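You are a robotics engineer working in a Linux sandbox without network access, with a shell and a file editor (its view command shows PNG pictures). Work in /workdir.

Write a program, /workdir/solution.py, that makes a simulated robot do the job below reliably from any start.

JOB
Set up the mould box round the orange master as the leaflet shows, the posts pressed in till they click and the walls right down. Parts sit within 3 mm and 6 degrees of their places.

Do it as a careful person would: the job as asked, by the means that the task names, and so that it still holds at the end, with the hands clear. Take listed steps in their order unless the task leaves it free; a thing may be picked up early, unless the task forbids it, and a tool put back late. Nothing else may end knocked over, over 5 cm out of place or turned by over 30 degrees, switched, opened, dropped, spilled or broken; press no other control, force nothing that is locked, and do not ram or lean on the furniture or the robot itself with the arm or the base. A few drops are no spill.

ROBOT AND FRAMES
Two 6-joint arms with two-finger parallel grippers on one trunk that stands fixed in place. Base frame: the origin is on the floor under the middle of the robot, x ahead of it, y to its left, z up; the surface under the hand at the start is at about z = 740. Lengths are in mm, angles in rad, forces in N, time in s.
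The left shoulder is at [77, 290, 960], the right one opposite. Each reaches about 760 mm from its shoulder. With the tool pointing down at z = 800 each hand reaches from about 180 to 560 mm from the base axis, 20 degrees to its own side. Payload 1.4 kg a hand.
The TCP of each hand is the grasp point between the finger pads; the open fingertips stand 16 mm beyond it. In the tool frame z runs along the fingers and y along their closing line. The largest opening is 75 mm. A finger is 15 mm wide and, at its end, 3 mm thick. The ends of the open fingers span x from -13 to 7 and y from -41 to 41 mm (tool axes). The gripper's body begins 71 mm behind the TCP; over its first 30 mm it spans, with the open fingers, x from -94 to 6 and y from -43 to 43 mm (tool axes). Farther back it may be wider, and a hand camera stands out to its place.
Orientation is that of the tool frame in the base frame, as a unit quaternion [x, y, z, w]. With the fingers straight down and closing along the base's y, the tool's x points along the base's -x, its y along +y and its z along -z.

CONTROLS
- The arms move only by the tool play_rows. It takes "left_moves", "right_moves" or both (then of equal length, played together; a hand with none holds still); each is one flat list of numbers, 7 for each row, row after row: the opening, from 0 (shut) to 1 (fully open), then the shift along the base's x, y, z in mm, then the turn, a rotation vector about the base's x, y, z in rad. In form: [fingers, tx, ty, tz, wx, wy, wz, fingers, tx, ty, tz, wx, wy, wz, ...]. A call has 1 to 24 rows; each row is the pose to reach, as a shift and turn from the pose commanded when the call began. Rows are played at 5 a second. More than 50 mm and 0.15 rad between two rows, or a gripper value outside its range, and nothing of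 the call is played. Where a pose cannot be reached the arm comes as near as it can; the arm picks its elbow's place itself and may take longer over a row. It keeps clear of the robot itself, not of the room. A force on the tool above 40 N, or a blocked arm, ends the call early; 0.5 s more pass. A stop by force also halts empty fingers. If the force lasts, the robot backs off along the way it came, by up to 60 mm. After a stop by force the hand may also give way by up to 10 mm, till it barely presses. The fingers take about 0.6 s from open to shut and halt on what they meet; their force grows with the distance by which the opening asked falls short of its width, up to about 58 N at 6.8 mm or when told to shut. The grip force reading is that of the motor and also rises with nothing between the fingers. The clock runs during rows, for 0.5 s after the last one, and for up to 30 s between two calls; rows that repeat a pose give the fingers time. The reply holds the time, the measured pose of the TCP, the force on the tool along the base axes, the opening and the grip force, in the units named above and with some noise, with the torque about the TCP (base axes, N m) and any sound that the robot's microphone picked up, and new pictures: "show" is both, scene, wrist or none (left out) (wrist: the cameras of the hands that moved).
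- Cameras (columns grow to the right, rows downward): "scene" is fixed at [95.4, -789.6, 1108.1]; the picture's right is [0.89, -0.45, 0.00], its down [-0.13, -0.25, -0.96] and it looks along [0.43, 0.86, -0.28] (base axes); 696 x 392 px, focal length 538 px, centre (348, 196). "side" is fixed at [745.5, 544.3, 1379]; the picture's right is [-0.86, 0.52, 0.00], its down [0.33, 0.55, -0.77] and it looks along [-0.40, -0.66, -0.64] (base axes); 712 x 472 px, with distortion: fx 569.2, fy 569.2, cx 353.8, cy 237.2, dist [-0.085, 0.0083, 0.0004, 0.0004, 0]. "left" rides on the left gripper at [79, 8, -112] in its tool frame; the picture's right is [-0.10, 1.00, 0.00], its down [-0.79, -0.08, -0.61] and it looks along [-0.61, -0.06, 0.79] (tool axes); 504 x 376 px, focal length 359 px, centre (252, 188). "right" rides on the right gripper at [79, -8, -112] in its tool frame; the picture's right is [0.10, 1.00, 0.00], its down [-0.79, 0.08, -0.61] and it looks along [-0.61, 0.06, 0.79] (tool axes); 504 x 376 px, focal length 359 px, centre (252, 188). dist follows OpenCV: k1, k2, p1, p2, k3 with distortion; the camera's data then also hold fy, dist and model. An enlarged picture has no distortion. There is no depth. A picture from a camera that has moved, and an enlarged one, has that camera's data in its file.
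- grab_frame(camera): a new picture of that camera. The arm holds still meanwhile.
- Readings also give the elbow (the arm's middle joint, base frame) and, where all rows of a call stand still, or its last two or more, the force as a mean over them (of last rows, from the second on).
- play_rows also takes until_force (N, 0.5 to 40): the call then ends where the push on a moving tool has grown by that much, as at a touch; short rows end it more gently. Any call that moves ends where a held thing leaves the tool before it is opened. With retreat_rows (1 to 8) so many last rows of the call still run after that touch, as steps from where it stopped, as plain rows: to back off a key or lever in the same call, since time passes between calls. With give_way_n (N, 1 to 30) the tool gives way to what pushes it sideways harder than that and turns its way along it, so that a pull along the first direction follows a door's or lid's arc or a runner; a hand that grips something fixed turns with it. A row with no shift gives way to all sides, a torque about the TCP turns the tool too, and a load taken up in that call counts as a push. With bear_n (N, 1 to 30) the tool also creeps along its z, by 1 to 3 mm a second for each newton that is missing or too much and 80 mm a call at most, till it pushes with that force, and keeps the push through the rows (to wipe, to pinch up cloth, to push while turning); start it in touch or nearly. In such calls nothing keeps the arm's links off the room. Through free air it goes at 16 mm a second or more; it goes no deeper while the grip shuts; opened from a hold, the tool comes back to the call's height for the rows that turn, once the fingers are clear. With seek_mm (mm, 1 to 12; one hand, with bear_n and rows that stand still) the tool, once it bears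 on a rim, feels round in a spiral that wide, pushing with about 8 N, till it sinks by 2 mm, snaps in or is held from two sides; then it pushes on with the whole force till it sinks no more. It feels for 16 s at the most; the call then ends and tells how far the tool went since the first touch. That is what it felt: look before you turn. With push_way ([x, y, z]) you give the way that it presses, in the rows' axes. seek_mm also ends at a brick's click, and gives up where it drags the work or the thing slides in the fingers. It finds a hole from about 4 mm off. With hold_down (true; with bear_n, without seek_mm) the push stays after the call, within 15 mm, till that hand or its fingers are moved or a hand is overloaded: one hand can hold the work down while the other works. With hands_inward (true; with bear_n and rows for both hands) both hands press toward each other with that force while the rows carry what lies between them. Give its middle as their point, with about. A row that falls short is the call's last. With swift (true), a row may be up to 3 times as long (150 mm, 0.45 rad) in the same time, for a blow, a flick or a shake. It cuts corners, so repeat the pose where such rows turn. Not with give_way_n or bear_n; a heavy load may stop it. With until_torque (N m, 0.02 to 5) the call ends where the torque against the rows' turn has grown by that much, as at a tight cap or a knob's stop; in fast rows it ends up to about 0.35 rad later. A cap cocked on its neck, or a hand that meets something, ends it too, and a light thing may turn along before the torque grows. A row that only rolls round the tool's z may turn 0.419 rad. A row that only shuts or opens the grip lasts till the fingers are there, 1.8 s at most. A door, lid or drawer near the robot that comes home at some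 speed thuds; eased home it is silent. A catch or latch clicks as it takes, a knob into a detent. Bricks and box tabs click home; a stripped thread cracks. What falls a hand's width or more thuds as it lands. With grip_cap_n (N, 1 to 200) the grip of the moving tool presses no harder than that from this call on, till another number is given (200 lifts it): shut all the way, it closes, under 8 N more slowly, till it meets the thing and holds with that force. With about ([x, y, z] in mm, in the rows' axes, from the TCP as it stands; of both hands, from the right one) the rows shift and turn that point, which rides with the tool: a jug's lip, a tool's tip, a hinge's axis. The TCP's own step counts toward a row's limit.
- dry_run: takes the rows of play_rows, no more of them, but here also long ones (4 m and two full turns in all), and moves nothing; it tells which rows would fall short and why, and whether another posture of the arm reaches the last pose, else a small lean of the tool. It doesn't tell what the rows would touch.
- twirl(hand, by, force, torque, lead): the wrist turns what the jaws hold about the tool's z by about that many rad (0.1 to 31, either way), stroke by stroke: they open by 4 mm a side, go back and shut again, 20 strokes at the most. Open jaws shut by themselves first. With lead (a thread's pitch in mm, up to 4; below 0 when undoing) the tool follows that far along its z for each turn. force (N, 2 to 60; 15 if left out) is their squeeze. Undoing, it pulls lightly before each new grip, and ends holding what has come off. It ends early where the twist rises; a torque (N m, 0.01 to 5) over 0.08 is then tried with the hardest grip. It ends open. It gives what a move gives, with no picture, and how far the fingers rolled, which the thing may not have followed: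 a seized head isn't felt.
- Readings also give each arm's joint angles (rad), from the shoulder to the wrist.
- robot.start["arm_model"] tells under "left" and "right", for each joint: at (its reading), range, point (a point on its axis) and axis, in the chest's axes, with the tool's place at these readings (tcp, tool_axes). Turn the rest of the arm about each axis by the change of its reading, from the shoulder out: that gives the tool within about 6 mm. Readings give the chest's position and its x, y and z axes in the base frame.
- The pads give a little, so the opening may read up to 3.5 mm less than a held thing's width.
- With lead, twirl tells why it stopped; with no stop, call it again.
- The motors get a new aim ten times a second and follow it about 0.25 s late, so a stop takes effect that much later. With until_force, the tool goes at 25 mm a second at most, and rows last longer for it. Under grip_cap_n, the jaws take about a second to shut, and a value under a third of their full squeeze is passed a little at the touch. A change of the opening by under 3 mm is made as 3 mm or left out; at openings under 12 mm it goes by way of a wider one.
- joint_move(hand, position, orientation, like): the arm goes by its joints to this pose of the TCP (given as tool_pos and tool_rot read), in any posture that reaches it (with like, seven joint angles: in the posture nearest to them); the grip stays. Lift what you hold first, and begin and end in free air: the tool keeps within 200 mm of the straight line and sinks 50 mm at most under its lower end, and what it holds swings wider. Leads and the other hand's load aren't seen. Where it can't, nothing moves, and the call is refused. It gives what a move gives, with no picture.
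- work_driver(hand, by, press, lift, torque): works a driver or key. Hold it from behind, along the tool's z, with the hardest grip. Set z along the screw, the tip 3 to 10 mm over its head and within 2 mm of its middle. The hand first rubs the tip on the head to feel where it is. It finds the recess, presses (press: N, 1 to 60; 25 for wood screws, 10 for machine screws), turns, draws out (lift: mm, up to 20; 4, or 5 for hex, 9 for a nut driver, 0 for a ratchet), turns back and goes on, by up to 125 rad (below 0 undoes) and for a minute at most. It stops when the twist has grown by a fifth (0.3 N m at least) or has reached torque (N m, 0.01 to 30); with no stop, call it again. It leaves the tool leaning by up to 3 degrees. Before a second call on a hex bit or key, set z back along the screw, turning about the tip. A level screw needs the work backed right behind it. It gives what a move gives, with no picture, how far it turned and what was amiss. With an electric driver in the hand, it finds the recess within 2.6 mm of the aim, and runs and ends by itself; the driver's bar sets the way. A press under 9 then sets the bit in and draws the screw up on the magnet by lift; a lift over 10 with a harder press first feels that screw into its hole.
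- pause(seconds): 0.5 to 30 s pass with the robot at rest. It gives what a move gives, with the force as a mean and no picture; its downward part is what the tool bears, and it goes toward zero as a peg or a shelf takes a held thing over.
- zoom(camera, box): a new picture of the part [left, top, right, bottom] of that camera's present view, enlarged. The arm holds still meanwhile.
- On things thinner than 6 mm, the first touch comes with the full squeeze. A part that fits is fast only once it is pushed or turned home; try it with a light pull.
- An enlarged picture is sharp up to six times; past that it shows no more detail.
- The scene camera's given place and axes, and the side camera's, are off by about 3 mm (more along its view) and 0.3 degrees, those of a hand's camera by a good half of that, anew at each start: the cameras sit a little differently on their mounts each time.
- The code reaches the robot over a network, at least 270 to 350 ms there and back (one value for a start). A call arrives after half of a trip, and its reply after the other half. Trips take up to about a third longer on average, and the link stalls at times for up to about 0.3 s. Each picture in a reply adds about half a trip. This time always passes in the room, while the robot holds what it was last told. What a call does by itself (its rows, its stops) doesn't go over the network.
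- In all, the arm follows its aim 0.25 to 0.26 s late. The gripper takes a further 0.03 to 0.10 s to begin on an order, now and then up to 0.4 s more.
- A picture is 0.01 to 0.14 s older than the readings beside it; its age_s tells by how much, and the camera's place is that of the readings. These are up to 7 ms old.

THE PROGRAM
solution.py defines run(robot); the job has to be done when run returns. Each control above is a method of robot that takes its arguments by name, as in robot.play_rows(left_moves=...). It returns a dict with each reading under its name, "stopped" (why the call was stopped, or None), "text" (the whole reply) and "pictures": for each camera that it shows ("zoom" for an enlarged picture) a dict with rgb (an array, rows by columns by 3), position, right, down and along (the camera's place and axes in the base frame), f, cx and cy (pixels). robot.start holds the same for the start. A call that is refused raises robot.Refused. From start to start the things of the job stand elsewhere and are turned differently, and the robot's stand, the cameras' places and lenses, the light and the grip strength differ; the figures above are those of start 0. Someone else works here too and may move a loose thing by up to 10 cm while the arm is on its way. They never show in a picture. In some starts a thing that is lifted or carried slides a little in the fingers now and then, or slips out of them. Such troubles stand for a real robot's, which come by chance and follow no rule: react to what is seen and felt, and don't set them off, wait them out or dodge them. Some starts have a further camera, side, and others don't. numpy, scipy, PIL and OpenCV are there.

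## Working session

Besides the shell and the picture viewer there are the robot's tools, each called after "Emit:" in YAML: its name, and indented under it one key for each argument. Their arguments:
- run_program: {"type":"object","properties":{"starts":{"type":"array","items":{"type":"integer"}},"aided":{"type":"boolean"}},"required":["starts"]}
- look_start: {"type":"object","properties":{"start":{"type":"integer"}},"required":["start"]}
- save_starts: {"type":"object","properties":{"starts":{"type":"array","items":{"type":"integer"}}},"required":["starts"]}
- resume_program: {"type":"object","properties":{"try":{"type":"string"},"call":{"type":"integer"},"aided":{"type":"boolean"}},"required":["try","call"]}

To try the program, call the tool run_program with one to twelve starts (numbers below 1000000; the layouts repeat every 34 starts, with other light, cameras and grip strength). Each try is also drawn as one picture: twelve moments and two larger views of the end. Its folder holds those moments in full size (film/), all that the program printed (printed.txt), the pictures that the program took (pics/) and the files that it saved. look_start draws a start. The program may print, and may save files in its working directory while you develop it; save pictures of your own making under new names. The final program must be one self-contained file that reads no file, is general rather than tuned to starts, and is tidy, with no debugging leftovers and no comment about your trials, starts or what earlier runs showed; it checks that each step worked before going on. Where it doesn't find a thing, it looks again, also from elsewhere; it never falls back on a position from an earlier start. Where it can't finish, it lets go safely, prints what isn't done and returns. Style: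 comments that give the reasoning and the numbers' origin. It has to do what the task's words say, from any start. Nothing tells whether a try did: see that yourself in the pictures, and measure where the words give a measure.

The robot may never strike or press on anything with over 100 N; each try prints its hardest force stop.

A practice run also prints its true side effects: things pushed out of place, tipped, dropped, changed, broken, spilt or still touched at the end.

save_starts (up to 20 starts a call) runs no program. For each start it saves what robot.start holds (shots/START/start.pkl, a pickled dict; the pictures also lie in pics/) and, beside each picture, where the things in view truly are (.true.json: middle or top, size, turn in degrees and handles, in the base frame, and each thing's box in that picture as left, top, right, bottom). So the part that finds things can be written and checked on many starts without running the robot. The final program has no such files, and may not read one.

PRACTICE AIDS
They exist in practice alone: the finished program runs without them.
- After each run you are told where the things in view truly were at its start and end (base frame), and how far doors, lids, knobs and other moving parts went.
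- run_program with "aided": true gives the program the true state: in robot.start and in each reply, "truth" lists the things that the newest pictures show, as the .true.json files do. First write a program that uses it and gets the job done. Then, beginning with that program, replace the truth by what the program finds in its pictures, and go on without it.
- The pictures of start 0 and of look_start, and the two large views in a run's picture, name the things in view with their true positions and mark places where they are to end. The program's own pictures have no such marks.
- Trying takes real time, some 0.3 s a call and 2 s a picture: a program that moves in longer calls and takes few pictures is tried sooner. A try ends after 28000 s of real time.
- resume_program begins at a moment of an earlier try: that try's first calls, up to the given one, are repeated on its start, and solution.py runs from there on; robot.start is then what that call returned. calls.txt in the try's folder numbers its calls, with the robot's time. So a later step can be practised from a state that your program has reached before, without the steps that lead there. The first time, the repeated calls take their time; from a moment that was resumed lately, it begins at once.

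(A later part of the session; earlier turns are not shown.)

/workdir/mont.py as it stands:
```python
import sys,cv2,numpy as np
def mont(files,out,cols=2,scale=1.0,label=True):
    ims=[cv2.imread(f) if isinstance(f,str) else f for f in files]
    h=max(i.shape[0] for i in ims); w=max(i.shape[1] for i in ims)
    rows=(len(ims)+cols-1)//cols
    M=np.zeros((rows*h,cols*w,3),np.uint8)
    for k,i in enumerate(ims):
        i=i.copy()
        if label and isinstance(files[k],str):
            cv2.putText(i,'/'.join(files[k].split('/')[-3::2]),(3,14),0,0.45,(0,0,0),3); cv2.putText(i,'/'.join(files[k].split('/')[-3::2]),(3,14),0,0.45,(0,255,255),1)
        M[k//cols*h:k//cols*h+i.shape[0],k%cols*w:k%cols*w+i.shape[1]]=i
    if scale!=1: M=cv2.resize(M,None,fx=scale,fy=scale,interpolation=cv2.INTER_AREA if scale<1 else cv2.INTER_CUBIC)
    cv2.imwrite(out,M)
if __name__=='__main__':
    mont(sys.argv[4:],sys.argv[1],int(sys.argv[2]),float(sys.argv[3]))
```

Emit:
run_program:
  starts: [65,59,40,60]
  aided: true

```text
start 65: the program ran to its end; ended at 319 s after 202 calls; force stops 0; side effects: mould post is still touched; picture: runs/012_start65/film.png
truly, at the start (base frame, mm): mould base plate middle [426.0, -47.0, 752.0], turned -176.0 degrees; fluted master model middle [643.0, 172.0, 756.0], turned -67.0 degrees; long white wall middle [406.0, -225.0, 774.0], turned -87.0 degrees; notched blue wall middle [454.0, -222.0, 774.0], turned -87.0 degrees; long white wall middle [502.0, -220.0, 774.0], turned -87.0 degrees; notched blue wall middle [550.0, -217.0, 774.0], turned -87.0 degrees; yellow bridge bar middle [613.0, -66.0, 749.0], turned 35.0 degrees; red pouring funnel middle [574.0, 86.0, 763.0], turned -126.0 degrees; slotted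 corner post middle [358.0, 134.0, 750.0], turned 48.0 degrees; slotted corner post middle [431.0, 107.0, 783.0], turned -96.0 degrees; slotted corner post middle [488.0, 153.0, 783.0], turned -96.0 degrees; slotted corner post middle [482.0, 101.0, 783.0], turned -96.0 degrees; large teal stud middle [441.0, -470.0, 760.0], turned -90.0 degrees; small orange stud middle [441.0, -512.0, 760.0], turned -90.0 degrees; small orange stud middle [441.0, -428.0, 760.0], turned -90.0 degrees; stud holder middle [462.0, -470.0, 749.0], turned -90.0 degrees
truly, at the end (base frame, mm): mould base plate middle [426.0, -47.0, 752.0], turned -176.0 degrees; fluted master model middle [643.0, 172.0, 756.0], turned -67.0 degrees; long white wall middle [406.0, -225.0, 774.0], turned -87.0 degrees; notched blue wall middle [454.0, -222.0, 774.0], turned -87.0 degrees; long white wall middle [502.0, -220.0, 774.0], turned -87.0 degrees; notched blue wall middle [550.0, -217.0, 774.0], turned -87.0 degrees; yellow bridge bar middle [613.0, -66.0, 749.0], turned 35.0 degrees; red pouring funnel middle [574.0, 86.0, 763.0], turned -126.0 degrees; slotted corner post middle [358.0, 134.0, 750.0], turned 48.0 degrees; slotted corner post middle [478.0, -1.0, 780.0], turned 3.0 degrees; slotted corner post middle [487.0, 153.0, 783.0], turned -97.0 degrees; slotted corner post middle [484.0, -82.0, 865.0], turned -176.0 degrees; wall holder middle [478.0, -221.0, 750.0], turned -87.0 degrees; post holder middle [459.0, 130.0, 750.0], turned -97.0 degrees; small orange stud middle [441.0, -428.0, 760.0], turned -90.0 degrees; large teal stud middle [441.0, -470.0, 760.0], turned -90.0 degrees
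cal 13 [0.9 0.5 1.1 0.5 1.  1.  0.7 0.6 0.9 1.4 1.8 1.4 1.5] [array([-0.9,  0.3, -0.1,  0.5, -2.3,  1.4]), array([-0.6,  0.9, -0.6, -0.7, -1.4,  0.1])]
15 things
TROUBLE the plate isn't where it was 203
built 1
cpu 30 s, wall 150 s, 202 calls {'play_rows': [77, 65.3], 'joint_move': [2, 0.4], 'grab_frame': [52, 21.9], 'zoom': [71, 27.7]}

start 59: the program ran to its end; ended at 489 s after 326 calls; force stops 0; side effects: mould post is still touched; picture: runs/012_start59/film.png
truly, at the start (base frame, mm): mould base plate middle [387.0, -17.0, 752.0], turned -174.0 degrees; fluted master model middle [670.0, 95.0, 756.0], turned 173.0 degrees; long white wall middle [336.0, -197.0, 774.0], turned -96.0 degrees; notched blue wall middle [384.0, -202.0, 774.0], turned -96.0 degrees; long white wall middle [431.0, -207.0, 774.0], turned -96.0 degrees; notched blue wall middle [479.0, -211.0, 774.0], turned -96.0 degrees; yellow bridge bar middle [593.0, -52.0, 749.0], turned 50.0 degrees; red pouring funnel middle [522.0, 357.0, 763.0], turned 139.0 degrees; slotted corner post middle [372.0, 197.0, 783.0], turned -120.0 degrees; slotted corner post middle [302.0, 175.0, 750.0], turned -83.0 degrees; slotted corner post middle [417.0, 171.0, 783.0], turned -120.0 degrees; slotted corner post middle [392.0, 126.0, 783.0], turned -120.0 degrees; post holder middle [382.0, 161.0, 750.0], turned -120.0 degrees; wall holder middle [407.0, -204.0, 750.0], turned -96.0 degrees; funnel holder middle [566.0, 255.0, 752.0], turned -90.0 degrees; small orange stud middle [441.0, -378.0, 760.0], turned -90.0 degrees
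truly, at the end (base frame, mm): mould base plate middle [387.0, -17.0, 752.0], turned -174.0 degrees; fluted master model middle [670.0, 95.0, 756.0], turned 173.0 degrees; long white wall middle [336.0, -197.0, 774.0], turned -96.0 degrees; notched blue wall middle [384.0, -202.0, 774.0], turned -96.0 degrees; long white wall middle [431.0, -207.0, 774.0], turned -96.0 degrees; notched blue wall middle [479.0, -211.0, 774.0], turned -96.0 degrees; yellow bridge bar middle [593.0, -52.0, 749.0], turned 50.0 degrees; red pouring funnel middle [522.0, 357.0, 763.0], turned 139.0 degrees; slotted corner post middle [437.0, 30.0, 780.0], turned -84.0 degrees; slotted corner post middle [334.0, -62.0, 862.0], turned 96.0 degrees; slotted corner post middle [328.0, 19.0, 780.0], turned -174.0 degrees; slotted corner post middle [446.0, -53.0, 780.0], turned -174.0 degrees; wall holder middle [407.0, -204.0, 750.0], turned -96.0 degrees; large teal stud middle [441.0, -420.0, 760.0], turned -90.0 degrees; small orange stud middle [441.0, -462.0, 760.0], turned -90.0 degrees; post holder middle [381.0, 161.0, 750.0], turned -120.0 degrees
cal 14 [0.5 0.5 0.7 0.7 0.9 0.9 0.8 0.7 0.4 1.1 0.9 1.6 1.  1.1] [array([-0.1,  0.4, -0.7, -2.4,  0.8,  1.9]), array([ 0.3,  0.1, -0.2,  2.3,  1.3, -0.9])]
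15 things
TROUBLE the plate isn't where it was 327
built 3
cpu 37 s, wall 224 s, 326 calls {'play_rows': [140, 114.5], 'joint_move': [2, 0.4], 'grab_frame': [77, 29.6], 'zoom': [107, 38.6]}

start 40: the program ran to its end; ended at 314 s after 191 calls; force stops 0; side effects: mould post is still touched; picture: runs/012_start40/film.png
truly, at the start (base frame, mm): mould base plate middle [481.0, 24.0, 752.0], turned 3.0 degrees; fluted master model middle [561.0, 161.0, 756.0], turned 68.0 degrees; long white wall middle [331.0, -194.0, 774.0], turned -65.0 degrees; notched blue wall middle [374.0, -173.0, 774.0], turned -65.0 degrees; long white wall middle [417.0, -152.0, 774.0], turned -65.0 degrees; notched blue wall middle [461.0, -132.0, 774.0], turned -65.0 degrees; yellow bridge bar middle [588.0, -159.0, 749.0], turned 83.0 degrees; red pouring funnel middle [361.0, 325.0, 763.0], turned -13.0 degrees; slotted corner post middle [424.0, 205.0, 783.0], turned -92.0 degrees; slotted corner post middle [334.0, 186.0, 750.0], turned -134.0 degrees; slotted corner post middle [476.0, 203.0, 783.0], turned -92.0 degrees; slotted corner post middle [474.0, 151.0, 783.0], turned -92.0 degrees; wall holder middle [396.0, -163.0, 750.0], turned -65.0 degrees; post holder middle [449.0, 178.0, 750.0], turned -92.0 degrees; small orange stud middle [441.0, -378.0, 760.0], turned -90.0 degrees; small orange stud middle [483.0, -378.0, 760.0], turned -90.0 degrees
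truly, at the end (base frame, mm): mould base plate middle [481.0, 24.0, 752.0], turned 3.0 degrees; fluted master model middle [561.0, 161.0, 756.0], turned 68.0 degrees; long white wall middle [331.0, -194.0, 774.0], turned -65.0 degrees; notched blue wall middle [374.0, -173.0, 774.0], turned -65.0 degrees; long white wall middle [417.0, -152.0, 774.0], turned -65.0 degrees; notched blue wall middle [461.0, -132.0, 774.0], turned -65.0 degrees; yellow bridge bar middle [588.0, -159.0, 749.0], turned 83.0 degrees; red pouring funnel middle [361.0, 325.0, 763.0], turned -13.0 degrees; slotted corner post middle [538.0, -17.0, 862.0], turned -88.0 degrees; slotted corner post middle [334.0, 186.0, 750.0], turned -134.0 degrees; slotted corner post middle [476.0, 203.0, 783.0], turned -92.0 degrees; slotted corner post middle [474.0, 151.0, 783.0], turned -92.0 degrees; wall holder middle [396.0, -163.0, 750.0], turned -65.0 degrees; small orange stud middle [441.0, -462.0, 760.0], turned -90.0 degrees; large teal stud middle [441.0, -420.0, 760.0], turned -90.0 degrees; post holder middle [449.0, 178.0, 750.0], turned -92.0 degrees
cal 14 [0.9 0.9 0.6 0.8 1.2 1.  0.7 0.8 0.7 1.1 1.  1.  1.1 1.1] [array([-0.3,  0.2, -0.1, -1.3,  1.1, -0.9]), array([-0.4,  0.6, -0.2,  2.6,  0.1, -1.4])]
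15 things
TROUBLE the plate isn't where it was 192
built 0
cpu 32 s, wall 136 s, 191 calls {'play_rows': [67, 53.4], 'joint_move': [2, 0.4], 'grab_frame': [52, 20.5], 'zoom': [70, 25.8]}

start 60: the program ran to its end; ended at 308 s after 208 calls; force stops 0; side effects: mould post is still touched; picture: runs/012_start60/film.png
truly, at the start (base frame, mm): mould base plate middle [377.0, -11.0, 752.0], turned -177.0 degrees; fluted master model middle [513.0, 381.0, 756.0], turned -101.0 degrees; long white wall middle [427.0, -176.0, 774.0], turned -92.0 degrees; notched blue wall middle [475.0, -177.0, 774.0], turned -92.0 degrees; long white wall middle [523.0, -179.0, 774.0], turned -92.0 degrees; notched blue wall middle [571.0, -181.0, 774.0], turned -92.0 degrees; yellow bridge bar middle [550.0, 53.0, 749.0], turned 104.0 degrees; red pouring funnel middle [643.0, 83.0, 763.0], turned -118.0 degrees; slotted corner post middle [349.0, 255.0, 750.0], turned 81.0 degrees; slotted corner post middle [326.0, 96.0, 750.0], turned -51.0 degrees; slotted corner post middle [464.0, 298.0, 750.0], turned 158.0 degrees; slotted corner post middle [462.0, 200.0, 783.0], turned -96.0 degrees; post holder middle [439.0, 228.0, 750.0], turned -96.0 degrees; funnel holder middle [566.0, 255.0, 752.0], turned -90.0 degrees; wall holder middle [499.0, -178.0, 750.0], turned -92.0 degrees; small orange stud middle [441.0, -378.0, 760.0], turned -90.0 degrees
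truly, at the end (base frame, mm): mould base plate middle [377.0, -11.0, 752.0], turned -177.0 degrees; fluted master model middle [513.0, 381.0, 756.0], turned -101.0 degrees; long white wall middle [427.0, -176.0, 774.0], turned -92.0 degrees; notched blue wall middle [475.0, -177.0, 774.0], turned -92.0 degrees; long white wall middle [523.0, -179.0, 774.0], turned -92.0 degrees; notched blue wall middle [571.0, -181.0, 774.0], turned -92.0 degrees; yellow bridge bar middle [550.0, 53.0, 749.0], turned 104.0 degrees; red pouring funnel middle [643.0, 83.0, 763.0], turned -118.0 degrees; slotted corner post middle [431.0, -48.0, 860.0], turned -179.0 degrees; slotted corner post middle [326.0, 96.0, 750.0], turned -51.0 degrees; slotted corner post middle [464.0, 298.0, 750.0], turned 158.0 degrees; slotted corner post middle [430.0, 34.0, 780.0], turned -87.0 degrees; wall holder middle [499.0, -178.0, 750.0], turned -92.0 degrees; large teal stud middle [441.0, -420.0, 760.0], turned -90.0 degrees; small orange stud middle [441.0, -462.0, 760.0], turned -90.0 degrees; small orange stud middle [441.0, -378.0, 760.0], turned -90.0 degrees
cal 14 [0.8 0.6 0.8 0.6 0.8 1.  0.9 1.2 0.7 0.7 1.3 1.5 0.9 1. ] [array([-0.1,  0.6, -0.6,  0.1,  0.7,  2. ]), array([-0.7,  0.6, -1. , -1.4, -1.4,  1.1])]
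15 things
TROUBLE the plate isn't where it was 209
built 1
cpu 29 s, wall 141 s, 208 calls {'play_rows': [79, 60.2], 'joint_move': [2, 0.4], 'grab_frame': [52, 19.6], 'zoom': [75, 26.0]}
```

```bash
cd /workdir && python3 nl.py runs/012_start59 0 999 move,take,landed,gripped,hover,sunk,press,pressed,placed; f=""; for s in 65 59 40 60; do python3 nl.py runs/012_start$s | tail -2; f="$f $(ls runs/012_start$s/pics/*_left.png runs/012_start$s/pics/*_right.png | sort -t/ -k4 | tail -1)"; done; python3 mont.py pics/m.png 2 1 $f
```

```text
185 move post left 1.6 tilt 12 [55. 42.]
190 take left post [-1.8 -2.   0.  -0.  -0.  -0.4] 38.0
191 landed [ 0.8 -0.8  1.  -0.1 -0.3 -0.2]
192 gripped 19.2 [ 1.1 -0.9  1.6 -0.3 -0.3 -0.1]
200 hover [-0.1  2.1 -0.4  0.1 -0.1 -0.1]
207 hover [-0.9  0.4 -0.4 -0.2  0.1  0.9]
210 sunk [-0.2  0.2  2.7 -0.2 -0.1  1.7]
211 press 3 [-1.4 -0.5  0.5  0.   0.1  0.1] [-0.1, 1.4, 4.7] []
212 press 11 [-1.2  0.   0.3  0.1  0.2  0.1] [-1.4, 0.9, 11.8] []
213 press 16 [-1.9  1.2 -1.8  0.3  0.3  0.1] [-2.1, 0.9, 15.6] ['heard: snap']
216 pressed [-0.3  0.3 -0.3 -0.  -0.1  0.2] True
222 placed post 0.76 [-0.1 -0.1  0.3 -0.2 -0.2  0.1]
222 move post right 1.9 tilt 24 [ 55. -42.]
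227 take right post [ 0.5  0.1  0.3 -0.  -0.   0.1] 38.0
228 landed [ 0.5  0.9  1.1  0.4 -0.3 -0.1]
229 gripped 19.2 [-0.3  0.6  2.1  0.2  0.  -0. ]
237 hover [-2.   0.4 -0.6  0.1  0.2  0.1]
245 hover [ 0.5 -2.9 -0.4 -0.1 -0.1 -0.5]
252 hover [-0.1 -0.  -0.4  0.2 -0.  -0.5]
255 sunk [-0.2  0.   7.3  0.2  0.  -0.3]
258 hover [-0.8 -1.1 -1.9  0.1  0.1  0.2]
266 hover [-1.4 -1.1  0.1  0.3  0.1 -0.6]
269 sunk [-0.7 -0.1  6.1  0.4  0.2 -0.8]
270 press 3 [-0.5  0.6  0.6  0.   0.2 -0.1] [-0.2, -0.7, 5.2] []
271 press 11 [-1.1  0.9 -0.8  0.1  0.1  0.1] [-0.3, 0.0, 12.6] []
272 press 16 [-2.5 -0.7 -2.8  0.   0.5 -0.1] [-0.1, -0.6, 15.9] []
273 press 20 [-3.8 -0.6 -3.7 -0.2  0.7  0.1] [-1.0, -0.8, 17.4] ['heard: snap']
276 pressed [-1.   0.1 -0.2  0.1  0.   0.1] True
282 placed post 0.74 [-0.3  0.   0.4  0.3 -0.2 -0.3]
282 move post left 1.3 tilt 0 [-55.  42.]
286 take left post [-1.  -2.6 -0.4  0.   0.  -0.2] 38.0
287 landed [ 1.6  0.3  1.9 -0.2 -0.5  0.2]
288 gripped 19.2 [ 1.5  0.3  1.9 -0.2 -0.5  0.2]
296 hover [ 0.8  1.3 -0.8  0.1 -0.2  0.2]
299 sunk [ 0.1  0.7  3.8  0.2 -0.1  0.1]
300 press 3 [0.2 0.2 1.9 0.1 0.1 0.1] [-0.5, 0.5, 6.3] []
301 press 11 [0.6 1.9 0.4 0.3 0.1 0.2] [2.1, -0.9, 13.6] []
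302 press 16 [ 0.4  0.4 -0.1  0.1 -0.2 -0. ] [2.2, -2.5, 17.9] ['heard: snap']
305 pressed [-0.1 -0.4  1.  -0.  -0.1 -0.1] True
311 placed post 0.80 [-0.1  0.   0.4 -0.1 -0.1 -0.2]
311 move post left 2.8 tilt 59 [-55. -42.]
317 take left post [-0.7  1.6 -0.9  0.   0.  -0.1] 38.0
319 landed [0.4 1.1 0.5 0.4 0.2 0.1]
320 gripped 18.9 [0.1 0.9 0.1 0.6 0.2 0. ]
201 held post 0.65 [-0.2  0.1  0.2 -0.3 -0.3 -0.2]
202 plate l 0.00 [0. 0. 0. 0. 0. 0.]
325 held post 0.74 [-0.1 -0.1  0.3 -0.1  0.4 -0.1]
326 plate l 0.00 [0. 0. 0. 0. 0. 0.]
190 held post 0.66 [-0.1 -0.1  0.2  0.1  0.1 -0.1]
191 plate l 0.00 [0. 0. 0. 0. 0. 0.]
207 held post 0.79 [-0.   0.   0.2  0.   0.3  0.1]
208 plate l 0.00 [0. 0. 0. 0. 0. 0.]
```

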